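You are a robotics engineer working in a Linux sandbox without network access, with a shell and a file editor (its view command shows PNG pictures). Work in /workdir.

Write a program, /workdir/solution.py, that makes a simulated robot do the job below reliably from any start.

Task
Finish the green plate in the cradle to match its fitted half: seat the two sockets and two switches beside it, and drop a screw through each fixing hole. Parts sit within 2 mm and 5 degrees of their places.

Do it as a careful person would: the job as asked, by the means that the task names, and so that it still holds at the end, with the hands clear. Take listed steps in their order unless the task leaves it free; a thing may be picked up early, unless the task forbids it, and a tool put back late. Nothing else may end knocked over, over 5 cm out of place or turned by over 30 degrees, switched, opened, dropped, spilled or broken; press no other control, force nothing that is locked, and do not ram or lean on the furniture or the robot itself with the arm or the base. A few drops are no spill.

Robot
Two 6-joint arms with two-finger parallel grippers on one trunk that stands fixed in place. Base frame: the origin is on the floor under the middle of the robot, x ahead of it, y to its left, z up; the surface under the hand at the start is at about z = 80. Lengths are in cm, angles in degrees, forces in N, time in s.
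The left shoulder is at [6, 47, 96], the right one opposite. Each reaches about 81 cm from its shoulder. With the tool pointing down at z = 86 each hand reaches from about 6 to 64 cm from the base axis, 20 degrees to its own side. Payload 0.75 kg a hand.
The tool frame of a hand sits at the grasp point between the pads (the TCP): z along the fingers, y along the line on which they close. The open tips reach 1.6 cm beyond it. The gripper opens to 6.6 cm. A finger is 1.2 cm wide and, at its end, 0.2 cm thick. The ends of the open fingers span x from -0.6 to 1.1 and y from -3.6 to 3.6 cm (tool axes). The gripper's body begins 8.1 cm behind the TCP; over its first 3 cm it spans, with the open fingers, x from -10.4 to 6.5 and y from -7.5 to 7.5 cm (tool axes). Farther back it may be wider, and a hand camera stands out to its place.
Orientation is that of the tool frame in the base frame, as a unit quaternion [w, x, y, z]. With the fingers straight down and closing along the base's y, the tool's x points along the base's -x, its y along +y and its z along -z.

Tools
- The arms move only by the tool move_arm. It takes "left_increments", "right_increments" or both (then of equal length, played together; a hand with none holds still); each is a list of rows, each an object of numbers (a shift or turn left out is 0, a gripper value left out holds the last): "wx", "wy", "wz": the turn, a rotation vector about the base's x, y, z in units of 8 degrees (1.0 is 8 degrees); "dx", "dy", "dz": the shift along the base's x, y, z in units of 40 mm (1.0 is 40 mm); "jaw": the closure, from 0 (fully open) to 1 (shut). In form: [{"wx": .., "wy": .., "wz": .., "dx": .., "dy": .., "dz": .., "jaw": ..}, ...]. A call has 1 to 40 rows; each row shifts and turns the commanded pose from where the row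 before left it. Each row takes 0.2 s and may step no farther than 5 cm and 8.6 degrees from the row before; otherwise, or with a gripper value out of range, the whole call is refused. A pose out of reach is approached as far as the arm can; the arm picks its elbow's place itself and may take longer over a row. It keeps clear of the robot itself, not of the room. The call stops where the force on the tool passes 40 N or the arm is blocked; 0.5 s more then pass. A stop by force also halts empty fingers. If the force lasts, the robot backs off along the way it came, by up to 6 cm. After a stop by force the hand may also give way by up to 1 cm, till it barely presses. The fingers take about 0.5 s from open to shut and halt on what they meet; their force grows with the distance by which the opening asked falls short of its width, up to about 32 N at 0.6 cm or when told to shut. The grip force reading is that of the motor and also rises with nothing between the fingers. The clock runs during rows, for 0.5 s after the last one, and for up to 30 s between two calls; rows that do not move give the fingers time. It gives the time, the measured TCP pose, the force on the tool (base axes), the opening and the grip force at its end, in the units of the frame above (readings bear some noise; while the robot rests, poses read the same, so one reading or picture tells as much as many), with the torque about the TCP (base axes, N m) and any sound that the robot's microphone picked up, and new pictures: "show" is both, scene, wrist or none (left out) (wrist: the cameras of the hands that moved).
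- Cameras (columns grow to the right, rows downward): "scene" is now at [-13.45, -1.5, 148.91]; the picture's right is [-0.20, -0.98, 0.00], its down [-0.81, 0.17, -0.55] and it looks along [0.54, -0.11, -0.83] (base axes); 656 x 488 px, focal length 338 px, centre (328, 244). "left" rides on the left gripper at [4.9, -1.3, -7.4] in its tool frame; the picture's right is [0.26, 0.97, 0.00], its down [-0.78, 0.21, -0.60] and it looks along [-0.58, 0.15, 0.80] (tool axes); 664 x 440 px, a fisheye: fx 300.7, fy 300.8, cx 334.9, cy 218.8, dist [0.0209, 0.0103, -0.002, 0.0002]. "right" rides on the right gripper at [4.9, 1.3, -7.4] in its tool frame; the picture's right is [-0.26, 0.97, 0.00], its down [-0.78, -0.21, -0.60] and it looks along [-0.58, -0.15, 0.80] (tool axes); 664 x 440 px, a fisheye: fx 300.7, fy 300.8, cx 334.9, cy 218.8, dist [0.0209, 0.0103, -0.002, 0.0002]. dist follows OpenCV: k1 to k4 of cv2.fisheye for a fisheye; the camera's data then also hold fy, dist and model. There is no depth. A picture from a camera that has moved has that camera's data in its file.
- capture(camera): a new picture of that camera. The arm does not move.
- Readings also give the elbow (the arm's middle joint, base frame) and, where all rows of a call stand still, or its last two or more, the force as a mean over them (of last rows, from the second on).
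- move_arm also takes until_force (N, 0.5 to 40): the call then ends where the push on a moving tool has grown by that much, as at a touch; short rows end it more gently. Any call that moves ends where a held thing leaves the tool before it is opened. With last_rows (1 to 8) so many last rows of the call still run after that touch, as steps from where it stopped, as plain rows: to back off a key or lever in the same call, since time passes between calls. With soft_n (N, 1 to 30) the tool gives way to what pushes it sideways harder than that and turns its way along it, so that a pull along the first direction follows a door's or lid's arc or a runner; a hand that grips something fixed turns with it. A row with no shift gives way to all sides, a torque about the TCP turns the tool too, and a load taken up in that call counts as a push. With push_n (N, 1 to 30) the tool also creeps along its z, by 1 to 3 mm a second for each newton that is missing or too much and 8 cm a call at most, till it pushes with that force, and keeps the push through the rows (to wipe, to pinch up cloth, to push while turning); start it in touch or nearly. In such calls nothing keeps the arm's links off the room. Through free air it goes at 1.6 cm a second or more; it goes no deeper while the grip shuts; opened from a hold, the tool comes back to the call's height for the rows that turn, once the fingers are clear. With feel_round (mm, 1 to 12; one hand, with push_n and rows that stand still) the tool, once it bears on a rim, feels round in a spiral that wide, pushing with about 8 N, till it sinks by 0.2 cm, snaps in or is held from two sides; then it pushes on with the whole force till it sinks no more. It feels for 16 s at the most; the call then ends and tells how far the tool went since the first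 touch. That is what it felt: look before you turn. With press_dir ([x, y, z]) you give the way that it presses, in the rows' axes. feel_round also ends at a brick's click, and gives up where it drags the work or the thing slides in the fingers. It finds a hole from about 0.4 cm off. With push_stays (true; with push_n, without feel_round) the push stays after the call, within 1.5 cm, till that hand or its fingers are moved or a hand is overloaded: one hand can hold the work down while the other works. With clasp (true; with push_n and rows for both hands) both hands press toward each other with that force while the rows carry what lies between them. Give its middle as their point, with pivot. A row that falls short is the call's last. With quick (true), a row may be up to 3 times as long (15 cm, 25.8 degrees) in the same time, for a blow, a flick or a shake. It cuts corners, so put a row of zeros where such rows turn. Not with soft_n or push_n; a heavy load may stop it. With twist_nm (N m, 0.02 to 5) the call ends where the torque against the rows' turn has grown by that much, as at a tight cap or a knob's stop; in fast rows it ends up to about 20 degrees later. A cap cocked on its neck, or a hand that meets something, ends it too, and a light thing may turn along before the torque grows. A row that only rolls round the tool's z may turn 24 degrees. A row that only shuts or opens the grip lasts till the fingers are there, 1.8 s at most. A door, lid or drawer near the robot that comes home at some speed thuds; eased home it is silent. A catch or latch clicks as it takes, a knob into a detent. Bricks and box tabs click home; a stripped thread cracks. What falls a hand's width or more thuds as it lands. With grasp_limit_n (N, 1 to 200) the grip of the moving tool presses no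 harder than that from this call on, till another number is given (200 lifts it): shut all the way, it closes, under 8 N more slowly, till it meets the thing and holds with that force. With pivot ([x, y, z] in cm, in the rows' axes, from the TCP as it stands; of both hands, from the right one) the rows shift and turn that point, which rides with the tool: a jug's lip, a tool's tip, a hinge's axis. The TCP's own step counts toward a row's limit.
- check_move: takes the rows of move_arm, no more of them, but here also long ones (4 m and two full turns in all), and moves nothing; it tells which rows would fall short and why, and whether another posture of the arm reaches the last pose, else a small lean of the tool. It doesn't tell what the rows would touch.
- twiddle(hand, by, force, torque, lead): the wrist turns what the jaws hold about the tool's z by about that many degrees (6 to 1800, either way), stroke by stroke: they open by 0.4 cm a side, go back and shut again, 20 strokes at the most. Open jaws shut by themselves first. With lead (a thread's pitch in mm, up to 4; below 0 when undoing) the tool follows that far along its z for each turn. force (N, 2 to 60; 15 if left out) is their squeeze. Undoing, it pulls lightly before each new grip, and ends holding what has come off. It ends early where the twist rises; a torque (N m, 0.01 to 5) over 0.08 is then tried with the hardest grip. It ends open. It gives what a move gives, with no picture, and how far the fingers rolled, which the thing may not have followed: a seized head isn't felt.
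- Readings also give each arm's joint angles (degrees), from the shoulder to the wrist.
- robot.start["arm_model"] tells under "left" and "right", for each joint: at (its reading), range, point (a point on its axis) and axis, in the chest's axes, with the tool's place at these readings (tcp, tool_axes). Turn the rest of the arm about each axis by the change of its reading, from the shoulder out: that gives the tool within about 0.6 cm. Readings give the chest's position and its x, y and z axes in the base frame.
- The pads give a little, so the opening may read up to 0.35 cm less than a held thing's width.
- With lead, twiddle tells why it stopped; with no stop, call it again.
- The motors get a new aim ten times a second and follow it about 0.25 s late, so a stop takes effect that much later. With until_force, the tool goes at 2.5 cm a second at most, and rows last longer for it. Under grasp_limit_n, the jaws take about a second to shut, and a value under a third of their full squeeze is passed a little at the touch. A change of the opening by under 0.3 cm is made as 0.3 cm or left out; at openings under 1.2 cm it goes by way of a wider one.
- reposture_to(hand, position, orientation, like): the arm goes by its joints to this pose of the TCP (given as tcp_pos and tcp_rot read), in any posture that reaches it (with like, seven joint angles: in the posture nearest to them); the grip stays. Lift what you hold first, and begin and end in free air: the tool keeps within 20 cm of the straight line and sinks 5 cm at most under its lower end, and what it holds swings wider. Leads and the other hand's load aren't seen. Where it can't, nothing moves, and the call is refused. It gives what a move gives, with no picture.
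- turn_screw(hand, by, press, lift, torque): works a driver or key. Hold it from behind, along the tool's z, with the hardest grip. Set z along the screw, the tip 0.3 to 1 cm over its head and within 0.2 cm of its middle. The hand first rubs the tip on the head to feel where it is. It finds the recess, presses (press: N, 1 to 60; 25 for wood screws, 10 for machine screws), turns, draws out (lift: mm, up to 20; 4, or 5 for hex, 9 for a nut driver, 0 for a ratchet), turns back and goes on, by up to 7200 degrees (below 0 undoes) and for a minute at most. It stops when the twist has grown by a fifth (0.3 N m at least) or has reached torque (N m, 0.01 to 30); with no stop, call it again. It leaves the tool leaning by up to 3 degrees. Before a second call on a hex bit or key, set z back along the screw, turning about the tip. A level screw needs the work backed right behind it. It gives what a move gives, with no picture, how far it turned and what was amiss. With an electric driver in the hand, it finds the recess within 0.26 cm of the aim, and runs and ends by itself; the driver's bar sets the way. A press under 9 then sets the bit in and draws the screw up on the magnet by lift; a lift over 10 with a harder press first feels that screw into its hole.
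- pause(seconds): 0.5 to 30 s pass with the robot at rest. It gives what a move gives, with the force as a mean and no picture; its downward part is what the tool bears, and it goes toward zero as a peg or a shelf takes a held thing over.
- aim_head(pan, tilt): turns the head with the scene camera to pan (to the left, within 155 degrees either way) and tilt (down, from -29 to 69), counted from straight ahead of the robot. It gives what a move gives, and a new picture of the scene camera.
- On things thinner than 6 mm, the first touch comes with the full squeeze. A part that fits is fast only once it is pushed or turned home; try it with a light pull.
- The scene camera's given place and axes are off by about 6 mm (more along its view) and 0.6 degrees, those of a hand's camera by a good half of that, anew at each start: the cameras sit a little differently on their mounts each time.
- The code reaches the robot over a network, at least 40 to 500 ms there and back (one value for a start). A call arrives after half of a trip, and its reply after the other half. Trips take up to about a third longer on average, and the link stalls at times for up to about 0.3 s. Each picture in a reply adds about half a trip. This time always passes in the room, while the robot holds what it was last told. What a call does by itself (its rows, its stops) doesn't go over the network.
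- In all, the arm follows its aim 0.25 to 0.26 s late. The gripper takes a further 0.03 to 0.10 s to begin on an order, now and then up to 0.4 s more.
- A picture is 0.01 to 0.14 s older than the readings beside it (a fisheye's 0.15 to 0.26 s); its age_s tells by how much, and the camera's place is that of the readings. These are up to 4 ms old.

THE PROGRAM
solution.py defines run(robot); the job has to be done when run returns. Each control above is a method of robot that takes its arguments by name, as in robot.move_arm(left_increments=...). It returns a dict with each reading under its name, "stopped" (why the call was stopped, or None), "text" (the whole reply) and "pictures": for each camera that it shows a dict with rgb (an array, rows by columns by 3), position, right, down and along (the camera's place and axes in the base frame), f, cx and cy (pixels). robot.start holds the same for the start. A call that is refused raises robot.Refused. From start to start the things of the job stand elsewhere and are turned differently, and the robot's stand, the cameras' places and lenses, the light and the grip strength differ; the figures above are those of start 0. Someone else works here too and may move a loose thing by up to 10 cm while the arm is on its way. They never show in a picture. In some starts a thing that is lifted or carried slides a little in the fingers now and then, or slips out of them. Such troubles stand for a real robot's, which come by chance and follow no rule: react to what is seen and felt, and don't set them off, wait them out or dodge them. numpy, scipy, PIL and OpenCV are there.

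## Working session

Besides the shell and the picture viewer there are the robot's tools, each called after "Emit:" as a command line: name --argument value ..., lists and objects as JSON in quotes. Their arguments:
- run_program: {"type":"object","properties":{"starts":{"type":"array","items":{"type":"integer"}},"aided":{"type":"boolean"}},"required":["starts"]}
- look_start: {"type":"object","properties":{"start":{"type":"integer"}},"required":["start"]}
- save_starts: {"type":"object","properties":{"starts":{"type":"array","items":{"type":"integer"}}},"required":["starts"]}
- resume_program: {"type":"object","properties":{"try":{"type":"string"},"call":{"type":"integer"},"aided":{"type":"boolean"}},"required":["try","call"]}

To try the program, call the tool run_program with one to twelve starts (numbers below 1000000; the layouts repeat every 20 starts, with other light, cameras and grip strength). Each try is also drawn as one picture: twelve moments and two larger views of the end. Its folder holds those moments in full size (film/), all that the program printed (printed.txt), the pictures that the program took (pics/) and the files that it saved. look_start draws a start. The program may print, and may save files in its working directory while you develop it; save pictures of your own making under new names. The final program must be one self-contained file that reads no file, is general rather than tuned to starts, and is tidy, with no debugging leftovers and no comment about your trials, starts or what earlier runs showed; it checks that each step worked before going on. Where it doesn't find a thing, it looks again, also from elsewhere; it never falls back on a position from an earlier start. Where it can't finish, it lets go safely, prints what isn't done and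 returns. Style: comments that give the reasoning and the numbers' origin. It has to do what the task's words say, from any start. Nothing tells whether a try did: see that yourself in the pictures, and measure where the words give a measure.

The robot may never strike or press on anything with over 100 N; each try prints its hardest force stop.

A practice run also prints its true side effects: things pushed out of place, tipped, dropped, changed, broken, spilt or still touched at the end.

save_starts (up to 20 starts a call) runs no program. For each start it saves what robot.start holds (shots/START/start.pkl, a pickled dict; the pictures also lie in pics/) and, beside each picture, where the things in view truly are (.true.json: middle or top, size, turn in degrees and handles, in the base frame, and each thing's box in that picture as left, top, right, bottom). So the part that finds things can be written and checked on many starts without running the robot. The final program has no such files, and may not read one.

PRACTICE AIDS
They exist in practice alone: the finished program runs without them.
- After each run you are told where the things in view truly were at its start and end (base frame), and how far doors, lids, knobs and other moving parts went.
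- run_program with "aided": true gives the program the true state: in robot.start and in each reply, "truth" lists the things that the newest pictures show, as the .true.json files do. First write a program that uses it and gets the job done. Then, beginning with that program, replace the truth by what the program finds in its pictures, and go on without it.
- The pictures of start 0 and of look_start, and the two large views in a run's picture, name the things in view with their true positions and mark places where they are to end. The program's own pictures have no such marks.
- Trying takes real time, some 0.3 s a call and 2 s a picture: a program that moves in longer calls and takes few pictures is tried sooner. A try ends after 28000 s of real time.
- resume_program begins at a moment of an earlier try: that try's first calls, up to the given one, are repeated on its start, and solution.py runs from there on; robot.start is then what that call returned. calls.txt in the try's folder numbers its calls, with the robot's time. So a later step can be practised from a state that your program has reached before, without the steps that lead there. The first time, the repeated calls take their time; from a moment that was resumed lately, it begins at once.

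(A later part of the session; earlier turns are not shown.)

```bash
cd /workdir && cat src/e_models.py src/l_spot_parts.py
```

```text
# ---------------------------------------------------------------- the things' shapes
# All sizes are measured on the things, in close pictures. The plate's frame lies in the
# middle of its top, x across it and y toward the fitted half. A part's frame lies in the
# middle of its face, x along it; seated, its axes are the plate's.

PLATE_TOP = TABLE + 2.85
PLATE_SIZE = (7.8, 30.3)
SLOTS = [("socket", -2.33), ("switch", -5.85), ("switch", -8.11), ("socket", -11.63)]
CUT_OUT = {"socket": (3.574, 3.27), "switch": (3.574, 1.275)}
PART_LENGTH = 5.6
PART_WIDTH = {"socket": 4.5, "switch": 2.2}
PART_TOP = TABLE + 2.05          # a loose part stands on its terminals
FLANGE = 0.5
FACE = PLATE_TOP + FLANGE        # of a seated part
FIXING = 2.3                     # the fixing holes lie this far from a part's middle
SOCKET_HOLES = [(1.154, 0, 0.71), (-0.197, 0.922, 0.46), (-0.197, -0.922, 0.46),
                (-1.098, 0.84, 0.46), (-1.098, -0.84, 0.46)]     # x, y, diameter; earth first
# Boxes, as two opposite corners. The cradle is a board with a U-shaped support at each end.
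CRADLE = np.array([[-4.8, -16.4, -2.85], [4.8, 16.4, 0.15]])
CRADLE_PIECES = np.array([[[-4.8, -16.4, -2.85], [4.8, 16.4, -2.2]], [[-3.9, -16.4, -2.85], [3.9, 16.4, 0]],
                          [[-4.8, -16.4, -2.85], [4.8, -12.8, 0.15]], [[-4.8, 12.8, -2.85], [4.8, 16.4, 0.15]]])
ROW = np.array([[-2.8, -13.9, 0], [2.8, 13.9, FLANGE]])          # round the seated parts
BLOCK = np.array([[-2.8, -5.6, -1.4], [2.8, 5.6, 0]])            # the wooden block with holes for screws
BLOCK_TOP = TABLE + 1.4


def finger_outline(opening, eye):
    """The fingers' sharp edges that stand against the background, in the hand frame."""
    pieces = []
    for s in (1, -1):
        def inner(d):
            return np.array([-0.49 - 0.359 * d, s * (opening / 2 + 0.102 * d), -d])

        def outer(d):
            return np.array([0.49 + 0.198 * d, s * (opening / 2 + 0.206 + 0.448 * d), -d])
        pieces.append(segment(outer(0.2), outer(2.3), -s * Y, 0.08))
        if opening > 2 and s * eye[1] < opening / 2 - 0.5:
            pieces.append(segment(inner(0), inner(0) + 0.98 * X, -Z, 0.05, 0.12))
            pieces.append(segment(inner(0.3), inner(3.5), s * Y, 0.1))
    return np.concatenate(pieces)


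def hull_mask(lens, corners):
    """The pixels that a convex body covers, given its corners in the camera's frame."""
    flat = corners[:, :2] / np.maximum(corners[:, 2:], 0.05)
    ring = cv2.convexHull(np.float32(flat))[:, 0]
    ring = unit(np.c_[ring, np.ones(len(ring))])
    rim = np.concatenate([np.linspace(a, b, 12) for a, b in zip(ring, np.roll(ring, -1, 0))])
    return cv2.fillPoly(np.zeros(lens.pixels.shape[:2], np.uint8), [np.int32(lens.project(rim).round())], 1) > 0


def finger_mask(lens, mount, opening):
    """The pixels that the fingers cover: each is a wedge on a block."""
    mask = False
    for s in (1, -1):
        wedge = [(x, y, -d) for d in (0, 7.2) for x in (-0.49 - 0.359 * d, 0.49 + 0.198 * d)
                 for y in (0.102 * d, 0.206 + 0.448 * d)]
        block = [(x, y, -d) for x in (-1.8, 1.8) for y, d in ((0.6, 7.9), (1.6, 4.5), (3.5, 5.0), (4.0, 7.9))]
        for body in (wedge, block):
            mask = mask | hull_mask(lens, apply(inv(mount), (np.array(body) + opening / 2 * Y) * [1, s, 1]))
    return mask


def fit_mount(mount, views):
    """The camera's pose in the hand frame, from how the fingers show at several openings."""
    frames = []
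    for view in views:
        frame = copy.copy(view)
        frame.T = np.eye(4)
        frames.append((frame, 60 * np.log(view.high + 20)))

    def sightings(T):
        return [(frame, image, finger_outline(frame.opening, inv(T)[:3, 3]), 12, None) for frame, image in frames]
    T, share, _ = fit_outlines(inv(mount), sightings, stiffness(0.5, 0.1), (24, 16, 8, 4, 2))
    print("mount", share, between(mount, inv(T)).round(3))  #DEV
    return inv(T) if share > 0.5 else mount


def plate_sightings(view, T, empty):
    """The plate's rim, and the cut-outs and holes of the slots that are still empty."""
    rim = rectangle(np.zeros(3), *PLATE_SIZE, 0.25, 1.0)
    found = [(view, view.green, rim, 10, view.free)]
    for kind, y in empty:
        inner = [rectangle(y * Y, *CUT_OUT[kind], 0.15, 0.2, -1)] + [hole((x, y, 0), 0.39, 8) for x in (FIXING, -FIXING)]
        found.append((view, view.rgb[..., 1], np.concatenate(inner), 10, view.free))
    return found


def part_holes(kind):
    return [(FIXING, 0, 0.32), (-FIXING, 0, 0.32)] + SOCKET_HOLES * (kind == "socket")


def darkness(view, points):
    """How much darker than its surroundings the picture is at each point: near 1 in a hole."""
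    return sample(view.pits, view.project(points))


def part_sightings(view, T, kind):
    """A part's holes and the rim of its face. The rim is rounded, so the edge that shows
    moves round it with the line of sight; a side that faces the camera ends in a second edge."""
    eye, bevel = apply(inv(T), view.eye), 0.08
    half = np.array([PART_LENGTH, PART_WIDTH[kind], 0]) / 2
    face = [hole((x, y, 0), size) for x, y, size in part_holes(kind)]
    sides = []
    for out in (X, -X, Y, -Y):
        along = np.cross(Z, out)
        centre = out * (half - bevel) - bevel * Z
        grazed = unit(np.cross(along, eye - centre))
        top = centre + bevel * (grazed if grazed[2] > 0 else unit(out - grazed[2] * Z))
        face.append(segment(top - along * half, top + along * half, out, 0.15, 0.25))
        if grazed[2] < -0.3:
            bottom = centre - (FLANGE - 2 * bevel) * Z + bevel * grazed
            sides.append(segment(bottom - along * half, bottom + along * half, grazed, 0.3, 0.25))
    found = [(view, view.low, np.concatenate(face), 10, view.free)]
    return found + [(view, 100 * view.low / (view.high + 10), outline, 8, view.free) for outline in sides]


def fit_part(view, kind, T, prior, reaches=(8, 4, 2, 2)):
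    return fit_outlines(T, lambda T: part_sightings(view, T, kind), prior, reaches)


def part_pieces(kind):
    """The boxes of a part's flange, and of its body from the terminals to the rocker."""
    flange, body = np.array([PART_LENGTH, PART_WIDTH[kind]]) / 2, np.array(CUT_OUT[kind]) / 2 - 0.1
    return np.array([[[*-flange, -FLANGE], [*flange, 0]], [[*-body, TABLE - PART_TOP], [*body, 0.35 * (kind == "switch")]]])


def grid_points(centre, half, cell, z):
    """A level grid of world points; its columns run along x and its rows along y."""
    steps = np.arange(-round(half / cell), round(half / cell) + 1) * cell
    x, y = np.meshgrid(centre[0] + steps, centre[1] + steps)
    return np.dstack([x, y, np.full(x.shape, z)])


def within(points, centre, length, width):
    return (np.abs(points[..., :2] - centre[:2]) < (length / 2, width / 2)).all(-1)


def laid_out(views, layers, points):
    """The pictures' layers at these world points, as a mean in which near views count most."""
    total, weight = 0, 1e-9
    for view in views:
        uv = view.project(points)
        seen = (sample(view.free, uv) * (((points - view.eye) / 20) ** 2).sum(-1) ** -2)[..., None]
        total = total + seen * np.dstack([sample(np.float32(layer), uv) for layer in layers(view)])
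        weight = weight + seen
    return np.float32(total / weight)


def find_shape(views, layers, stencil, size, centre, reach, z, yaws, cell, least):
    """Lays the pictures' layers out on the level z and slides and turns a stencil over them.
    Gives the matches that score at least so much of 1, best first, as (score, pose)."""
    points = grid_points(centre, reach + size, cell, z)
    image = laid_out(views, layers, points)
    best, best_yaw = -np.inf, 0
    for yaw in yaws:
        weights = np.float32(np.dstack(stencil(grid_points((0, 0), size, cell, 0) @ turn(Z, yaw))))
        scores = cv2.matchTemplate(image, weights, cv2.TM_CCORR) / weights.clip(0).sum()
        best, best_yaw = np.maximum(best, scores), np.where(scores > best, yaw, best_yaw)
    rim = len(weights) // 2
    return [(best[v, u], pose(turn(Z, best_yaw[v, u]), points[v + rim, u + rim]))
            for v, u in peaks(best, least, int(0.6 * rim))]


def find_plate(views, centre, reach, yaws, cell, empty=SLOTS):
    """The green plate, told from other green things by its size and its white half."""
    def layers(view):
        return view.green > 0.22 * view.high + 3, view.white

    def stencil(points):
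        plate, fitted = within(points, 0 * Y, *PLATE_SIZE), within(points, 7 * Y, PART_LENGTH, 13.8)
        cut = np.any([within(points, y * Y, *CUT_OUT[kind]) for kind, y in SLOTS], 0)
        for kind, y in set(SLOTS) - set(empty):
            fitted |= within(points, y * Y, PART_LENGTH, PART_WIDTH[kind])
        around = within(points, 0 * Y, *np.add(PLATE_SIZE, 3))
        green = plate & ~fitted & ~cut
        return green - 0.5 * (around & ~green), fitted - 0.5 * (around & ~fitted)
    found = find_shape(views, layers, stencil, 17, centre, reach, PLATE_TOP, yaws, cell, 0.5)
    print("plate", [(round(s, 2), T[:2, 3]) for s, T in found])  #DEV
    return found[0][1] if found else None


def find_block(views, plate):
    """The wooden block that holds screws: a brown patch of its size with cloth all round."""
    def layers(view):
        r, g, b = cv2.split(blur(view.rgb, 0.7))
        return (r > 1.1 * g) & (r < 1.9 * g) & (g > 1.1 * b), view.magenta

    def stencil(points):
        top, around = (within(points, 0 * Y, *(2 * BLOCK[1, :2] + rim)) for rim in (0, 2))
        return top - 0.5 * (around & ~top), -1.0 * top
    found = find_shape(views, layers, stencil, 7, apply(plate, -28 * Y), 14, BLOCK_TOP,
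                       yaw_of(plate) + np.arange(-90, 90, 6), 0.2, 0.55)
    if not found:
        return None
    rim = rectangle(-0.04 * Z, *(2 * BLOCK[1, :2] - 0.04), 0.2, 0.5)          # its edges are rounded
    T, share, _ = fit_outlines(found[0][1], lambda T: [(view, view.rgb[..., 1], rim, 8, view.free) for view in views],
                               stiffness((1, 1, 1e-4), (1e-3, 1e-3, 5)), (8, 4, 2))
    print("block", round(found[0][0], 2), (inv(plate) @ T)[:2, 3], round(share, 2))  #DEV
    return T if share > 0.3 else found[0][1]


def box_corners(T, box):
    return apply(T, [(x, y, z) for x in box[:, 0] for y in box[:, 1] for z in box[:, 2]])


def box_distance(points, T, box):
    local = apply(inv(T), points)
    return np.linalg.norm(local - np.clip(local, *box), axis=-1)


def hand_points(opening):
    """Points on the fingers and on the front of the gripper's body, in the hand frame."""
    fingers = [(x, s * (opening / 2 + y), -d) for s in (1, -1) for d in (0, 0.5, 1, 1.5, 2.2, 3, 4, 5)
               for x in (-0.49 - 0.359 * d, 0, 0.49 + 0.198 * d) for y in (0.102 * d, 0.206 + 0.448 * d)]
    body = [(x, y, -9.65) for x in np.linspace(-10.7, 6.3, 9) for y in np.linspace(-7.5, 7.5, 9)]
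    return np.array(fingers), np.array(body)


# ---------------------------------------------------------------- seeing sockets and switches

class Part:
    def __init__(self, kind, T, score):
        self.kind, self.T, self.score = kind, T, score
        self.corners = np.concatenate([box_corners(np.eye(4), box) for box in part_pieces(kind)])
        self.box = np.array([self.corners.min(0), self.corners.max(0)])
        self.held = None                     # its pose in the hand frame
        self.sure = False                    # whether that is known well enough for the slot

    @property
    def stands(self):
        return angle(self.T[:3, 2], Z) < 12 and abs(self.T[2, 3] - PART_TOP) < 0.45


def spot_parts(view, plate, centre, reach):
    """The loose parts in a picture, roughly: white patches of a part's shape with cloth round them."""
    found = []
    for kind, width in PART_WIDTH.items():
        def stencil(points):
            face, around = (within(points, 0 * X, PART_LENGTH + rim, width + rim) for rim in (0, 1.8))
            return [face - 0.7 * face.sum() * (around & ~face) / (around & ~face).sum()]
        found += [(score, kind, T) for score, T in find_shape([view], lambda view: [view.white], stencil, 4.6, centre,
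                                                              reach, PART_TOP, range(0, 180, 6), 0.2, 0.55)]
    parts = []
    for score, kind, T in sorted(found, key=lambda match: -match[0]):
        ring = view.project(apply(T, rectangle(np.zeros(3), PART_LENGTH + 3, PART_WIDTH[kind] + 3, 0.3, 0)[:, 0]))
        on_cloth = sample(view.magenta * view.free, ring).sum() > 0.2 * sample(view.free, ring).sum()
        if on_cloth and all(box_distance(T[:3, 3], at, box) > 0.6
                            for at, box in [(plate, CRADLE)] + [(part.T, part.box) for part in parts]):
            parts.append(Part(kind, T, score))
    return parts


def loose_pale(view, place):
    """Each pixel's vote, 1 to -1, on whether it shows a loose part; 0 where it cannot tell."""
    known = view.free
    for kind, y in [(kind, -y) for kind, y in SLOTS] + [slot for slot in SLOTS if slot not in place.empty]:
        seated = inv(view.T) @ place.plate @ pose(None, (0, y, FLANGE))
        known = known * ~grown(hull_mask(view.lens, box_corners(seated, part_pieces(kind)[0])), 3)
    return np.float32((2 * view.pale - 1) * known)


def spot_patches(view, place, centre, reach):
    """The middles of the colourless patches on cloth or plate that may be a part, however it lies."""
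    points, votes = grid_points(centre, reach, 0.2, TABLE + 1.2), loose_pale(view, place)
    ground = view.free * (view.magenta | (view.green > 0.22 * view.high))
    patches = []
    for at in peaks(blur(sample(votes, view.project(points)), 3), 0.15, 18):
        ring = view.project(points[at] + circle(5, 36))
        seen = sample(view.free, ring).sum()
        if sample(ground, ring).sum() > 0.2 * seen and sample(votes, ring).sum() < -0.2 * seen:
            patches.append(points[at])
    return patches


def fit_tumbled(views, place, centre):
    """The part at a patch, in whatever pose its silhouettes fit these pictures best.
    Its score is the mean vote inside them less that just outside, halved: 1 at best."""
    cell, frames = 0.1, []
    for view in views:
        sight = unit(centre - view.eye)
        right = unit(np.cross(sight, X))
        frame = pose(np.column_stack([right, np.cross(sight, right), sight]), centre)
        votes = sample(loose_pale(view, place), view.project(apply(frame, grid_points((0, 0), 7, cell, 0))))
        frames.append((inv(frame), np.linalg.norm(centre - view.eye), votes))
    levels = set(place.floor(centre + circle(3)))

    def silhouettes(corners):
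        for into, distance, votes in frames:
            local = apply(into, corners)
            uv = local[:, :2] * distance / (distance + local[:, 2:]) / cell + len(votes) // 2
            mask = np.zeros(votes.shape, np.uint8)
            for piece in np.int32(16 * uv).reshape(2, 8, 2):
                cv2.fillConvexPoly(mask, cv2.convexHull(piece), 1, cv2.LINE_8, 4)
            yield votes, mask

    def tried(part, T):
        """The part at T, let down till it rests on something, with the sum of the votes for it."""
        corners = apply(T, part.corners)
        gap = (corners[:, 2] - place.floor(corners)).min()
        T = shifted(T, -min(max(gap, 0), corners[:, 2].min() - TABLE) * Z)
        return sum(votes[mask > 0].sum() for votes, mask in silhouettes(apply(T, drawn(part)))), T

    def drawn(part):
        """Without the terminals, which are brass."""
        return np.maximum(part.corners, part.box[0] + 0.5 * Z)
    fits = []
    for kind in {slot[0] for slot in place.empty}:
        part, starts = Part(kind, None, 0), []
        for R, floor in itertools.product(Rotation.random(1500, random_state=0).as_matrix(), levels):
            middle = R @ (0, 0, -0.5)
            height = floor + middle[2] - (part.corners @ R[2]).min()
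            starts.append(tried(part, pose(R, views[0].meet(centre - views[0].eye, height) - middle)))
        fits_of_kind = sorted(starts, key=lambda fit: -fit[0])
        for step, kept in ((0.6, 40), (0.3, 24), (0.15, 12), (0.07, 6), (0.03, 2)):
            climbed = []
            for fit in fits_of_kind[:kept]:
                for _ in range(8):
                    before = fit[0]
                    for move in np.vstack([np.eye(6), -np.eye(6)]) * step * (1, 1, 1, 0.5, 0.5, 0.5):
                        fit = max(fit, tried(part, nudged(fit[1], move)), key=lambda fit: fit[0])
                    if fit[0] == before:
                        break
                climbed.append(fit)
            fits_of_kind = sorted(climbed, key=lambda fit: -fit[0])
        total, part.T = fits_of_kind[0]
        fits.append((total, part))
    part = max(fits, key=lambda fit: fit[0])[1]
    shapes = list(silhouettes(apply(part.T, drawn(part))))
    inside = np.concatenate([votes[mask > 0] for votes, mask in shapes])
    outside = np.concatenate([votes[grown(mask, 4) & ~grown(mask, 1)] for votes, mask in shapes])
    part.score = (inside.sum() / (np.abs(inside).sum() + 50) - outside.sum() / (np.abs(outside).sum() + 1)) / 2
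    return part


def fit_held(view, kind, held):
    """A part's pose between the fingers, with view.T in the hand frame, or None.

    Flat pads let it only slide and pivot about the closing line. The fixing holes lie on a
    parallel to that line, so they tell the slide; the outline then tells the pivoting.
    """
    spots = grid_points((0, 0), 2.0, 0.03, 0)[..., [0, 2, 1]]
    ring = circle(0.38, 8) @ held[:3, :3].T
    scores = np.min([darkness(view, spots + at) - np.max([darkness(view, spots + at + r) for r in ring], 0) / 2
                     for at in apply(held, [FIXING * X, -FIXING * X])], 0)
    scores = blur(scores, 2) - 0.1 * np.linalg.norm(spots, axis=-1)
    print("   holes", scores.max().round(2))  #DEV
    if scores.max() < 0.08:
        return None
    held = shifted(held, spots.reshape(-1, 3)[np.argmax(scores)])
    fits = []
    for pitch in range(-50, 51, 5):
        T, _, count = fit_part(view, kind, nudged(held, [0, 0, 0, 0, np.radians(pitch), 0]),
                               stiffness((0.01, 0.05, 0.01), 0.1), (3, 2))
        fits.append((count - min(abs(pitch), 15), T))
    return max(fits, key=lambda fit: fit[0])[1]


def stands_for(T, other):
    """T or T turned end for end, whichever is nearer to the other pose."""
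    return T if T[:3, 0] @ other[:3, 0] > 0 else T @ pose(turn(Z, 180))
```

```bash
cd /workdir && cat dev/rec.py dev/t_full.py dev/t_drop.py lib.py ed.py sv.py svl.py; ls st dev; ls runs
```

```text
import pickle, time, traceback
np.set_printoptions(precision=3,suppress=True,linewidth=200)
class Recorder:
    def __init__(s,robot):
        s.r=robot;s.start=robot.start;s.Refused=robot.Refused;s.f=open('rec.pkl','wb');s.put('start',{},robot.start);s.truth=robot.start.get('truth',[]);s.n=0
    def put(s,name,kw,r):
        r=dict(r);r['pictures']={k:{**p,'rgb':cv2.imencode('.png',np.asarray(p['rgb'],np.uint8),[cv2.IMWRITE_PNG_COMPRESSION,1])[1]} for k,p in r.get('pictures',{}).items()}
        pickle.dump((name,kw,r),s.f);s.f.flush()
    def __getattr__(s,name):
        def f(**kw):
            r=getattr(s.r,name)(**kw);s.n+=1;s.put(name,kw,r);s.truth=r.get('truth',[]);return r
        return f
def run(robot):
    if type(robot).__name__=='Replay': return main(robot)
    R=Recorder(robot);t=time.process_time()
    try: main(R)
    except Exception: traceback.print_exc()
    finally:
        import resource
        print('cpu',round(time.process_time()-t),'MB',resource.getrusage(0).ru_maxrss>>10)
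import builtins
_LOG=open('log.txt','w')
def print(*a,**k):
    builtins.print(*a,**k,file=_LOG,flush=True)
say=builtins.print
def checkpoint(J):
    R=J.place.robot
    print('=====',R.n,len(J.place.empty),len(J.screws.open))
    if CKPT and type(R).__name__=='Replay' and R.n in CKPT: dump((J.place,J),f'/workdir/st/{R.name}_{R.n}.pkl')
CKPT=globals().get('CKPT',())
def verdict(J):
    R=J.place.robot;W=J.place
    W.overview(apply(W.plate,-10*Y));T=list(R.truth)
    W.right.set_jaw(6.6);W.right.travel(W.lookout(W.right,apply(W.plate,-7*Y),15),W.HIGH);W.picture(W.right);T+=R.truth
    pl=[t for t in T if t['name']=='half-fitted plate'][0];P=inv(pose(turn(Z,pl['yaw']+90),[*pl['centre'][:2],PLATE_TOP]))
    bad=[]
    for kind,y in SLOTS:
        ok=[t for t in T if kind in t['name'] and np.abs(apply(P,t['centre'])-(0,y,-.55 if kind=='socket' else -.37)).max()<.21 and t['tilt']<4 and abs((t['yaw']-pl['yaw']+90)%(360 if kind=='socket' else 180)-90)<5]
        if not ok: bad.append((kind,y))
        for x in (FIXING,-FIXING):
            s=[apply(P,t['centre'])[2].round(2) for t in T if t['name']=='fixing screw' and np.abs(apply(P,t['centre'])[:2]-(x,y)).max()<.3]
            print('screw',kind,y,x,s)
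            if not s or s[0]>-.1: bad.append((x,y,s[:1]))
    say('VERDICT','OK' if not bad else (len(bad),bad[:2]))
def main(robot):
    global J
    J=Job(robot)
    try: J.do()
    except Trouble as e: say('gave up',robot.n,e)
    if robot.truth: verdict(J)
def main(robot):
    global J,W,DATA
    J=Job(robot);W=J.place;P=J.parts;DATA=[]
    J.screws.spot(W.survey())
    rng=np.random.default_rng(int(abs(robot.start['right_tcp_pos'][0])*100))
    parts=P.find();used=[]
    for part in parts:
      try:
        W.park(W.left);W.park(W.right)
        arm,direct=P.pick(part)
        for _ in range(300):
            p=apply(W.plate,(rng.uniform(-11,5),rng.uniform(-12,26),rng.uniform(2.8,4)))
            T=pose(aimed(bearing(p-arm.chain.shoulder)+rng.uniform(-80,80),rng.uniform(-15,15)),p)
            if arm.posture(T) is not None and np.linalg.norm((p-W.right.chain.shoulder)[:2])<56 and all(np.linalg.norm((p-q)[:2])>8 for q in used+[o.T[:3,3] for o in W.parts if o is not part]): break
        arm.travel(T,PLATE_TOP+4.5)
        arm.grip(6.6);arm.holds=None;used.append(p);W.parts.remove(part)
        W.park(arm);sc=W.overview(apply(W.plate,12*Y));arm=W.right
        t=min([t for t in robot.truth if t['name'] in('six amp socket','piano switch') and part.kind in t['name']],key=lambda t:np.linalg.norm(t['centre']-p))
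        say(robot.n,part.kind,apply(inv(W.plate),t['centre']).round(1),t['tilt'])
        c=np.array(t['centre']);V=[]
        W.cover(arm,c)
        for swing in (0,60,-60):
            T=W.lookout(arm,c,15,swing)
            if T is not None: arm.travel(T,W.HIGH);V.append(W.look(arm))
        if type(robot).__name__=='Replay': DATA.append((part.kind,t,sc,V))
      except Trouble as e:
        say(e);J.free_hands()
import glob,pickle,time,sys,os
for _f in sorted(glob.glob('/workdir/src/*.py')): exec(compile(open(_f).read(),_f,'exec'))
np.set_printoptions(precision=3,suppress=True,linewidth=200)
def save(n,im): cv2.imwrite(n,np.clip(im,0,255).astype(np.uint8)[...,::-1] if im.ndim==3 else np.clip(im,0,255).astype(np.uint8))
def d6(d): return np.r_[d[:3],np.degrees(d[3:])].round(2)
def ortho(v,x0,x1,y0,y1,z,c):
    g=np.dstack(np.meshgrid(np.arange(y0,y1,c),np.arange(x0,x1,c)))
    return sample(v.rgb,v.project(np.dstack([g[...,1],g[...,0],np.full(g.shape[:2],z)])))
def cal(n=47):
    L=pickle.load(open('runs/006_start0/log.pkl','rb'))[:n]
    lens={s:Lens([d for d in L if d['side']==s][0]['pictures'][s]) for s in ('left','right')}
    V=[]
    for d,T in zip(L,pickle.load(open('cal/T.pkl','rb'))):
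        v=View(d['pictures'][d['side']],lens[d['side']]);v.T=T;v.d=d;v.pattern,v.is_cloth=cloth_pattern(v);V.append(v)
    return V
def grid(im,x0,y0,c,step=1):
    im=np.ascontiguousarray(im)
    for k in range(-100,100,step):
        u=int(round((k-y0)/c));v=int(round((k-x0)/c))
        if 0<=u<im.shape[1]: im[:8,u]=0;cv2.putText(im,str(k),(u+2,18),0,.35,(0,0,0))
        if 0<=v<im.shape[0]: im[v,:8]=0;cv2.putText(im,str(k),(9,v+4),0,.35,(0,0,0))
    return im
def tiles(items,cols,size=400,out='m.png'):
    T=[]
    for it in items:
        im,(u,v),r=it[:3]
        M=np.array([[2*r/size,0,u-r+r/size],[0,2*r/size,v-r+r/size]])
        t=cv2.warpAffine(np.asarray(im,np.float32),M,(size,size),flags=cv2.INTER_CUBIC|cv2.WARP_INVERSE_MAP)
        if t.ndim==2: t=np.dstack([t]*3)
        t=np.ascontiguousarray(np.clip(t,0,255).astype(np.uint8))
        if len(it)>3: cv2.putText(t,str(it[3]),(3,14),0,.5,(0,0,0),3);cv2.putText(t,str(it[3]),(3,14),0,.5,(255,255,0))
        for pts,col in zip(it[4:],[(255,0,0),(0,0,255),(0,255,255)]):
            for p in np.reshape(pts,(-1,2)):
                q=(p-[u-r,v-r])*size/(2*r)-.5
                if np.abs(q).max()<5000: cv2.circle(t,(int(q[0]*16),int(q[1]*16)),20,col,-1,cv2.LINE_AA,4)
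        T.append(t)
    while len(T)%cols: T.append(T[0]*0)
    save(out,np.vstack([np.hstack(T[i:i+cols]) for i in range(0,len(T),cols)]))
from scipy.optimize import least_squares
def fitpar(model,x,views,reaches=(5,3,2,2),f=.4):
    """model(x,view)-> list of (image,world outline,contrast,free)"""
    x=np.array(x,float)
    for r in reaches:
        M=[[find_edges(v,im,o,r,c,fr) for im,o,c,fr in model(x,v)] for v in views]
        def res(x):
            return np.concatenate([((m[0]-v.project(o[:,0]))*m[1]).sum(1)[m[3]] for v,Ms in zip(views,M) for m,(im,o,c,fr) in zip(Ms,model(x,v))])
        s=least_squares(res,x,loss='cauchy',f_scale=f,max_nfev=10);x=s.x
    print('n',len(s.fun),'med',np.median(np.abs(s.fun)))
    return x
def tool(d,s):
    q=d[s+'_tcp_rot'];return pose(Rotation.from_quat([*q[1:],q[0]]).as_matrix(),d[s+'_tcp_pos'])
def readlog(f):
    f=open(f,'rb');L=[]
    try:
        while 1: L.append(pickle.load(f))
    except Exception: pass
    return L[0] if isinstance(L[0],list) else L
class Done(BaseException): pass
class Replay:
    replaying=True
    class Refused(Exception): pass
    def __init__(s,d):
        s.log=readlog(sorted(glob.glob(f'/workdir/runs/{d}*/rec.pkl'))[0]);s.name=d;s.n=0;s.start=s.get(0);s.truth=s.start.get('truth',[])
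    def get(s,n):
        r=dict(s.log[n][2]);r['pictures']={k:{**p,'rgb':cv2.imdecode(p['rgb'],1)} for k,p in r['pictures'].items()};return r
    def __getattr__(s,name):
        def f(**kw):
            s.n+=1
            if s.n>=len(s.log) or s.log[s.n][0]!=name: raise Done(f'{s.n} {name}')
            r=s.get(s.n);s.truth=r.get('truth',[]);return r
        return f
import io,contextlib
def truths(R,name,upto=None):
    T=[]
    for n,k,r in R.log[:upto]:
        for t in r.get('truth',[]):
            if t['name']==name and all(np.linalg.norm(np.subtract(t['centre'],u['centre']))>.4 for u in T): T.append(t)
    return T
def quiet(): return contextlib.redirect_stdout(io.StringIO())
def sight_tile(view,T,S,label,r=120,c=None):
    good,bad=[],[]
    for v,im,o,con,fr in S:
        o=placed(T,o);uv,ac,seen,found=find_edges(v,im,o,2,con,fr);p=v.project(o[:,0]);ok=found&(np.linalg.norm(uv-p,axis=1)<1)
        good+=list(p[ok]);bad+=list(p[seen&~ok])
    return (view.rgb,view.project(T[None,:3,3])[0] if c is None else c,r,label,bad,good)
def play(d,tail,hook=None):
    R=Replay(d);g=globals();g['R']=R;exec(open(tail).read(),g)
    try:
        with open('/tmp/log.txt','w') as f,contextlib.redirect_stdout(f): main(R)
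    except (Done,Trouble) as e: print('end',repr(e))
say=lambda *a:print(*a,file=sys.stderr)
def surveyed(d):
    global R,J,W
    R=Replay(d);J=Job(R);W=J.place
    with quiet(): V=W.survey();J.screws.spot(V)
    return V
def sub(f,old,new,n=1):
    f='/workdir/src/'+f+'.py' if '/' not in f else f
    s=open(f).read()
    assert s.count(old)>=1,('missing',f,old[:60])
    assert n==0 or s.count(old)==n,('count',s.count(old),old[:60])
    open(f,'w').write(s.replace(old,new))
def cut(f,a,b,new):
    f='/workdir/src/'+f+'.py' if '/' not in f else f
    s=open(f).read();i=s.index(a);j=len(s) if b is None else s.index(b,i+1)
    open(f,'w').write(s[:i]+new+s[j:])
# saves every set of views given to spot_screws, with true screws
exec(open('lib.py').read())
d=sys.argv[1]
_f=spot_screws;OUT=[]
def spot_screws(views,place,*a,**k):
    pt=truths(R,'half-fitted plate',40)[0];P=place.plate@inv(pose(turn(Z,pt['yaw']+90),[*pt['centre'][:2],PLATE_TOP]))
    T=[]
    for n,_,r in R.log[max(R.n-2*len(views),0):R.n+1]:
        for t in r.get('truth',[]):
            if t['name']=='fixing screw' and all(np.linalg.norm(np.subtract(t['centre'],u['centre']))>.4 for u in T): T.append(t)
    OUT.append(dict(d=d,n=R.n,rgb=[cv2.imencode('.png',np.uint8(v.rgb))[1] for v in views],T=[v.T for v in views],free=[cv2.imencode('.png',np.uint8(v.free))[1] for v in views],plate=place.plate,block=place.block,
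      truth=[{**t,'at':apply(P,t['centre'])} for t in T],pic={k:v for k,v in R.start['pictures']['right'].items() if k!='rgb'},cloth=(np.float16(place.cloth.sum/(place.cloth.weight+1e-9)),np.float16(np.minimum(place.cloth.weight,100)))))
    if len(OUT)>=int(sys.argv[2]): raise Done()
    return _f(views,place,*a,**k)
play(d,'dev/t_full.py')
import gzip
for o in OUT: pickle.dump(o,gzip.open(f"st/sv_{d[:3]}_{d.split('start')[1]}_{o['n']}.pkl",'wb',1))
exec(open('lib.py').read())
import gzip
def load_sv(f):
    o=pickle.load(gzip.open(f));ims=[cv2.imdecode(b,1) for b in o['rgb']];lens=Lens({**o['pic'],'rgb':ims[0]});V=[]
    for im,T,fr in zip(ims,o['T'],o['free']):
        v=View({**o['pic'],'rgb':im},lens);v.T=T;v.free=np.float32(cv2.imdecode(fr,0));V.append(v)
    W=Workplace.__new__(Workplace);W.plate,W.block=o['plate'],o['block'];W.cloth=Cloth();W.cloth.weight=np.float32(o['cloth'][1]);W.cloth.sum=np.float32(o['cloth'][0])*W.cloth.weight;W.parts=[];W.screws=[];W.empty=[]
    return V,W,o['truth']
dev:
arm0.py
base0.py
j0.py
kin0.py
rec.py
state.py
t_drop.py
t_fine.py
t_full.py
t_parts.py
t_peck.py
t_peck2.py
t_survey.py

st:
013_21_61.pkl
drop_43.pkl
drop_44.pkl
drop_46.pkl
drop_48.pkl
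drop_50.pkl
drop_53.pkl
drop_55.pkl
drop_56.pkl
held_018_start21.pkl
held_018_start22.pkl
hold21.pkl
hold22.pkl
s20.pkl
s21.pkl
s22.pkl
s23.pkl
s24.pkl
s26.pkl
s28.pkl
s34.pkl
s38.pkl
src_019
sv_018_20_31.pkl
sv_018_21_31.pkl
sv_018_22_31.pkl
sv_018_23_31.pkl
sv_019_40_31.pkl
sv_019_41_31.pkl
sv_019_45_31.pkl
sv_019_49_31.pkl
sv_019_51_31.pkl
sv_019_51_363.pkl
sv_019_51_408.pkl
sv_019_52_31.pkl
sv_019_52_395.pkl
002_start1
003_start0
004_start0
005_start0
005_start1
006_start0
007_start0
007_start1
008_start0
009_start1
009_start2
010_start1
010_start2
011_start1
012_start20
012_start21
012_start22
012_start23
012_start24
012_start26
012_start28
012_start34
012_start38
013_start21
013_start22
014_start21
015_start21
016_start21
017_start20
017_start21
017_start22
017_start23
018_start20
018_start21
018_start22
018_start23
019_start40
019_start41
019_start43
019_start44
019_start45
019_start46
019_start47
019_start48
019_start49
019_start50
019_start51
019_start52
020_start43
020_start44
020_start46
020_start48
020_start50
020_start53
020_start55
020_start56
```

```bash
cd /workdir && cat src/c_cloth.py src/d_edges.py; nproc; free -g
```

```text
# ---------------------------------------------------------------- the cloth as a map

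def cloth_pattern(view):
    """A picture's stripe pattern and where it shows cloth.

    The pattern is a ratio of colours, so shadows and exposure drop out; all stripes come
    out higher than the magenta ground. Cloth is what is coloured, not dark like the
    fingers, not green like the plate, and near some magenta.
    """
    r, g, b = cv2.split(blur(view.rgb, 0.7))
    total = r + g + b + 20
    high, low = np.maximum.reduce([r, g, b]), np.minimum.reduce([r, g, b])
    other = (high < 0.33 * view.level) | (high - low < 0.15 * high) | (g - np.maximum(r, b) > 0.13 * total)
    other = cv2.morphologyEx(other.astype(np.uint8), cv2.MORPH_OPEN, disc(2))
    near = cv2.distanceTransform((~view.magenta).astype(np.uint8), cv2.DIST_L2, 3) < 14
    return (0.7 * g - r) / total, (near & ~grown(other, 4)).astype(np.float32)


def search_blocks(a, a_ok, b, b_ok, size, reach):
    """Where blocks of a lie in b, by correlation: their centres and their shifts."""
    def detail(image, ok):
        return (image - blur(image * ok, 8) / (blur(ok, 8) + 1e-3)) * ok
    a, b = detail(a, a_ok), np.pad(detail(b, b_ok), reach)
    centres, shifts = [], []
    for v in range(0, a.shape[0] - size + 1, size // 2):
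        for u in range(0, a.shape[1] - size + 1, size // 2):
            block = np.s_[v:v + size, u:u + size]
            if a_ok[block].mean() < 0.6 or b_ok[block].mean() < 0.4 or a[block].std() < 0.012:
                continue
            score = cv2.matchTemplate(b[v:v + size + 2 * reach, u:u + size + 2 * reach],
                                      a[block], cv2.TM_CCOEFF_NORMED)
            _, best, _, at = cv2.minMaxLoc(score)
            if best > 0.6:
                centres.append((u + size / 2, v + size / 2))
                shifts.append(np.subtract(at, reach))
    return np.reshape(centres, (-1, 2)).astype(float), np.reshape(shifts, (-1, 2)).astype(float)


def flow_blocks(a, b, ok, size, sigma):
    """The same for shifts of about a pixel, from the gradients. Each block has its own
    gain and offset, and comes with a 2 x 2 weight, as a stripe tells little along itself."""
    cover = blur(ok, sigma)
    a, b = blur(a * ok, sigma) / (cover + 1e-4), blur(b * ok, sigma) / (cover + 1e-4)
    rows, columns = a.shape[0] // size, a.shape[1] // size

    def blocks(image):
        image = image[:rows * size, :columns * size].reshape(rows, size, columns, size)
        return image.transpose(0, 2, 1, 3).reshape(rows * columns, -1)
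    w = blocks((cover > 0.9).astype(np.float32))
    keep = w.mean(1) > 0.4
    w = w[keep]
    count = w.sum(1)
    layers = [a, b, cv2.Scharr(b, -1, 1, 0) / 32, cv2.Scharr(b, -1, 0, 1) / 32]
    layers = np.stack([blocks(layer)[keep] for layer in layers], 1)
    layers = (layers - (layers * w[:, None]).sum(2, keepdims=True) / count[:, None, None]) * w[:, None]
    M = (layers @ layers.transpose(0, 2, 1)).astype(float) / count[:, None, None]
    x = np.linalg.solve(M[:, 1:, 1:] + 1e-7 * np.eye(3), M[:, 1:, :1])[..., 0]
    left = M[:, 0, 0] - (x * M[:, 1:, 0]).sum(1)
    good = (x[:, 0] > 0.25) & (x[:, 0] < 4) & (left < 0.2 * M[:, 0, 0]) & (M[:, 0, 0] > 0.012 ** 2)
    x, M, left = x[good], M[good], left[good]
    weight = M[:, 2:, 2:] * (x[:, 0] ** 2 / (left + 0.01 * M[:, 0, 0]))[:, None, None] * 4
    v, u = np.divmod(np.flatnonzero(keep)[good], columns)
    return np.c_[u, v] * size + (size - 1) / 2, x[:, 1:] / x[:, :1], weight


def softened(errors, weights, scale):
    """Weights lowered for matches that lie far off (Cauchy), and the matches' misfits."""
    misfit = np.einsum("ni,nij,nj->n", errors, weights, errors)
    return weights / (1 + misfit / scale ** 2)[:, None, None], misfit


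def resect(view, uv, points, weights, guess, scales):
    """Moves the view's camera till the world points fall on their pixels. The guess
    holds it loosely (1 cm, 3 degrees) where the points leave it free."""
    prior = np.diag([1, 1, 1, 400, 400, 400.0])
    for scale in scales:
        errors = uv - view.project(points)
        J = -view.gain(points) @ motion_matrix(points - view.eye)
        W, misfit = softened(errors, weights, scale)
        JW = J.transpose(0, 2, 1) @ W
        H = (JW @ J).sum(0) + prior
        pull = (JW @ errors[..., None]).sum(0)[:, 0] + prior @ between(view.T, guess)
        view.T = nudged(view.T, np.linalg.solve(H, pull))
    return misfit


class Cloth:
    """A map of the tablecloth, made anew in each run from the hands' own pictures.

    Matching a picture with it gives the camera's true pose, which the readings do not.
    """
    CELL = 0.06                      # about a pixel of the survey pictures
    CORNER = np.array([10.0, -85.0])  # covers all that the two hands reach
    SHAPE = (2400, 1150)

    def __init__(self, views=()):
        self.middles = []                    # the table points that its pictures were aimed at
        self.sum = np.zeros(self.SHAPE, np.float32)
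        self.weight = np.zeros(self.SHAPE, np.float32)
        for view in views:
            self.add(view)

    def add(self, view):
        """Blends a picture in; near, steep views count most, and the rims fade out."""
        self.middles.append(view.on_level([view.lens.centre * (1, 0.5)], TABLE)[0])
        reach = 1.5 * (view.eye[2] - TABLE)
        low = np.maximum((view.eye[:2] - reach - self.CORNER) / self.CELL, 0).astype(int)
        high = np.minimum((view.eye[:2] + reach - self.CORNER) / self.CELL, self.SHAPE[::-1]).astype(int)
        xy = np.dstack(np.meshgrid(*map(np.arange, low, high))) * self.CELL + self.CORNER
        points = np.dstack([xy, np.full(xy.shape[:2], TABLE)])
        uv = view.project(points)
        inside = np.pad(view.is_cloth[1:-1, 1:-1].astype(np.uint8), 1)
        fade = np.minimum(cv2.distanceTransform(inside, cv2.DIST_L2, 3) / 15, 1) ** 2
        distance = np.linalg.norm(points - view.eye, axis=-1)
        height = view.eye[2] - TABLE
        weight = sample(fade, uv) * (20 * height / distance ** 2) ** 4
        weight *= np.clip((1.8 - distance / height) / 0.2, 0, 1)
        window = np.s_[low[1]:high[1], low[0]:high[0]]
        self.sum[window] += weight * sample(view.pattern, uv)
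        self.weight[window] += weight

    def inland(self, points):
        """How far inside the magenta part of the map these points lie; below 0 outside it."""
        magenta = cv2.erode(np.uint8(self.sum < -0.3 * self.weight), disc(2))
        hull = cv2.convexHull(cv2.findNonZero(magenta))
        return [self.CELL * cv2.pointPolygonTest(hull, tuple((p[:2] - self.CORNER) / self.CELL), True) for p in points]

    def expected(self, view, step):
        """The map as this view should see it, and where that is known."""
        ground = view.ground(step)
        at = (ground[..., :2] - self.CORNER) / self.CELL
        weight = sample(self.weight, at)
        steep = np.linalg.norm(ground - view.eye, axis=-1) < 3.5 * (view.eye[2] - TABLE)
        return sample(self.sum, at) / (weight + 1e-9), ((weight > 1e-3) & steep).astype(np.float32)

    def locate(self, view, reach, needed):
        """Corrects view.T, which may be `reach` pixels off. Tells whether that is sure."""
        guess = view.T
        half, half_ok = blur(view.pattern, 0.8)[::2, ::2], view.is_cloth[::2, ::2]
        for pixels in ([reach // 2] if reach > 12 else []) + [6]:
            at, shift = search_blocks(half, half_ok, *self.expected(view, 2), 32, pixels)
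            if len(at) < 6:
                view.T = guess
                return False
            uv, points = 2 * at, view.on_level(2 * (at + shift), TABLE)
            agree = self.consensus(view, uv, points)
            resect(view, uv[agree], points[agree], np.tile(np.eye(2) / 9, (agree.sum(), 1, 1)), guess, (9, 2, 1))
        for step, size, sigma in ((2, 16, 1.5), (2, 16, 0.8), (1, 28, 1.3)):
            seen, known = self.expected(view, step)
            a, ok = (half, half_ok) if step == 2 else (view.pattern, view.is_cloth)
            at, shift, weights = flow_blocks(a, seen, ok * known, size, sigma)
            if len(at) < 10:
                view.T = guess
                return False
            points = view.on_level(step * (at + shift), TABLE)
            misfit = resect(view, step * at, points, weights / step ** 2, guess, (4, 2, 1.5))
        view.blocks, view.share = int((misfit < 4).sum()), (misfit < 4).mean()  #DEV
        if (misfit < 4).sum() < max(10, needed * len(misfit)):
            view.T = guess
            return False
        return True

    @staticmethod
    def consensus(view, uv, points):
        """The largest set of matches that one small move of the camera explains (RANSAC)."""
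        errors = uv - view.project(points)
        J = -view.gain(points) @ motion_matrix(points - view.eye)
        picks = np.random.default_rng(0).integers(len(uv), size=(400, 3))
        A, e = J[picks].reshape(-1, 6, 6), errors[picks].reshape(-1, 6, 1)
        At = A.transpose(0, 2, 1)
        moves = np.linalg.solve(At @ A + 4 * np.diag([1, 1, 1, 400, 400, 400]), At @ e)[..., 0]
        off = np.linalg.norm(np.einsum("nij,mj->mni", J, moves) - errors, axis=-1)
        return off[np.argmin(np.minimum(off, 6).sum(1))] < 6


def adjust(views):
    """Fits the pictures to each other (bundle adjustment), which takes out
    the drift and slant that adding them one by one leaves."""
    for sigma in (1.5, 0.8):
        pairs = []
        for i, a in enumerate(views):
            ground = a.ground(2)
            half = blur(a.pattern, 0.8)[::2, ::2]
            for j, b in enumerate(views):
                if i == j or np.linalg.norm(a.eye - b.eye) > 32:
                    continue
                uv = b.project(ground)
                ok = a.is_cloth[::2, ::2] * (sample(b.is_cloth, uv) > 0.99)
                for view in (a, b):
                    ok = ok * (np.linalg.norm(ground - view.eye, axis=-1) < 2 * (view.eye[2] - TABLE))
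                at, shift, weights = flow_blocks(half, sample(blur(b.pattern, 0.8), uv), ok, 16, sigma)
                if len(at) > 5:
                    pairs.append((i, j, 2 * at, b.project(a.on_level(2 * (at + shift), TABLE)), weights / 4))
        for scale in (4, 2, 1.5, 1.5):
            H, pull = np.zeros((6 * len(views),) * 2), np.zeros(6 * len(views))
            for i, view in enumerate(views):
                own = np.arange(6 * i, 6 * i + 6)
                H[own, own] = [1, 1, 1, 100, 100, 100]
                pull[own] = H[own, own] * between(view.T, view.read)
            for i, j, uv, uv_other, weights in pairs:
                a, b = views[i], views[j]
                points = b.on_level(uv_other, TABLE)
                errors, gain, ray = uv - a.project(points), a.gain(points), points - b.eye
                slide = np.eye(3) - (ray / ray[:, 2:])[:, :, None] * Z
                J = np.concatenate([-gain @ motion_matrix(points - a.eye),
                                    gain @ slide @ motion_matrix(ray)], 2)
                JW = J.transpose(0, 2, 1) @ softened(errors, weights, scale)[0]
                both = np.r_[6 * i:6 * i + 6, 6 * j:6 * j + 6]
                H[np.ix_(both, both)] += (JW @ J).sum(0)
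                pull[both] += (JW @ errors[..., None]).sum(0)[:, 0]
            for view, move in zip(views, np.linalg.solve(H, pull).reshape(-1, 6)):
                view.T = nudged(view.T, move)


# ---------------------------------------------------------------- fitting outlines
# An outline is an array n x 3 x 3: for each of n points its place, its tangent and
# the direction in which the picture gets darker across it.

def segment(a, b, darker, spacing, trim=0.0):
    a, b = np.array(a, float), np.array(b, float)
    length, along = np.linalg.norm(b - a), unit(b - a)
    steps = np.linspace(trim, length - trim, max(2, int(length / spacing)))
    return np.array([[a + s * along, along, darker] for s in steps])


def rectangle(centre, length, width, spacing, trim, sign=1):
    """A level rectangle, bright inside (sign 1) or dark inside (sign -1)."""
    x, y = X * length / 2, Y * width / 2
    return np.concatenate([segment(centre + u - v, centre + u + v, sign * unit(u), spacing, trim)
                           for u, v in ((x, y), (-x, y), (y, x), (-y, x))])


def hole(centre, diameter, count=12):
    return np.array([[centre + out * diameter / 2, np.cross(Z, out), -out] for out in circle(1, count)])


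def placed(T, outline):
    outline = outline @ T[:3, :3].T
    outline[:, 0] += T[:3, 3]
    return outline


def find_edges(view, image, outline, reach, contrast, free=None):
    """Seeks each point's edge within `reach` pixels across it.

    Gives the edge's pixel, the direction of the search, whether the point could be seen
    (`free` marks such pixels) and whether an edge was there.
    """
    points = outline[:, 0]
    uv = view.project(points)
    along = unit(view.project(points + 0.01 * outline[:, 1]) - uv + 1e-12)
    across = np.c_[-along[:, 1], along[:, 0]]
    across *= np.sign(((view.project(points + 0.01 * outline[:, 2]) - uv) * across).sum(1))[:, None]
    steps = np.arange(-reach - 1, reach + 1.01, 0.5)
    lines = uv[:, None] + steps[None, :, None] * across[:, None]
    profile = sample(image, lines)
    fall = (profile[:, :-4] + profile[:, 1:-3] - profile[:, 3:-1] - profile[:, 4:]) / 3
    steps = steps[2:-2]
    free = np.ones(image.shape, np.float32) if free is None else free
    clear = sample(free, lines)[:, 2:-2] > 0.99
    best = np.argmax(fall * clear * (1 - 0.3 * (steps / reach) ** 2), 1)
    k, rows = np.clip(best, 1, len(steps) - 2), np.arange(len(uv))
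    a, b, c = fall[rows, k - 1], fall[rows, k], fall[rows, k + 1]
    offset = steps[k] + 0.25 * np.clip((c - a) / np.maximum(2 * b - a - c, 1e-9), -1, 1)
    seen = clear[:, len(steps) // 2]
    found = seen & (best == k) & (b > contrast) & clear[rows, k - 1] & clear[rows, k + 1]
    return uv + offset[:, None] * across, across, seen, found


def fit_outlines(T, sightings, prior, reaches, guess=None):
    """Moves the pose T till its outlines lie on the pictures' edges.

    sightings(T) lists (view, image, outline, contrast, free). `prior` is the 6 x 6 weight
    that ties T to the guess. Gives the pose, the share of the visible points that lie
    within a pixel of an edge, and the number of those.
    """
    guess = T if guess is None else guess
    for reach in reaches:
        matches, visible = [], 0
        for view, image, outline, contrast, free in sightings(T):
            uv, across, seen, found = find_edges(view, image, placed(T, outline), reach, contrast, free)
            matches.append((view, outline[found, 0], uv[found], across[found]))
            visible += seen.sum()
        for scale in (reach / 2, reach / 4, reach / 6):
            errors, J = [], []
            for view, model, uv, across in matches:
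                points = apply(T, model)
                errors.append(((uv - view.project(points)) * across).sum(1))
                J.append((across[:, None] @ view.gain(points) @ motion_matrix(points - T[:3, 3]))[:, 0])
            errors, J = np.concatenate(errors), np.concatenate(J)
            JW = J.T / (1 + (errors / max(scale, 0.5)) ** 2)
            T = nudged(T, np.linalg.solve(JW @ J + prior, JW @ errors + prior @ between(T, guess)))
    on_edge = int((np.abs(errors) < 1).sum())
    return T, on_edge / max(visible, 1), on_edge


def stiffness(shift, degrees):
    """The prior of a pose that is known to these amounts (each one number or three)."""
    return np.diag(np.r_[np.ones(3) * shift, np.radians(np.ones(3) * degrees)] ** -2.0)
2
               total        used        free      shared  buff/cache   available
Mem:               3           0           3           0           0           3
Swap:              0           0           0
```

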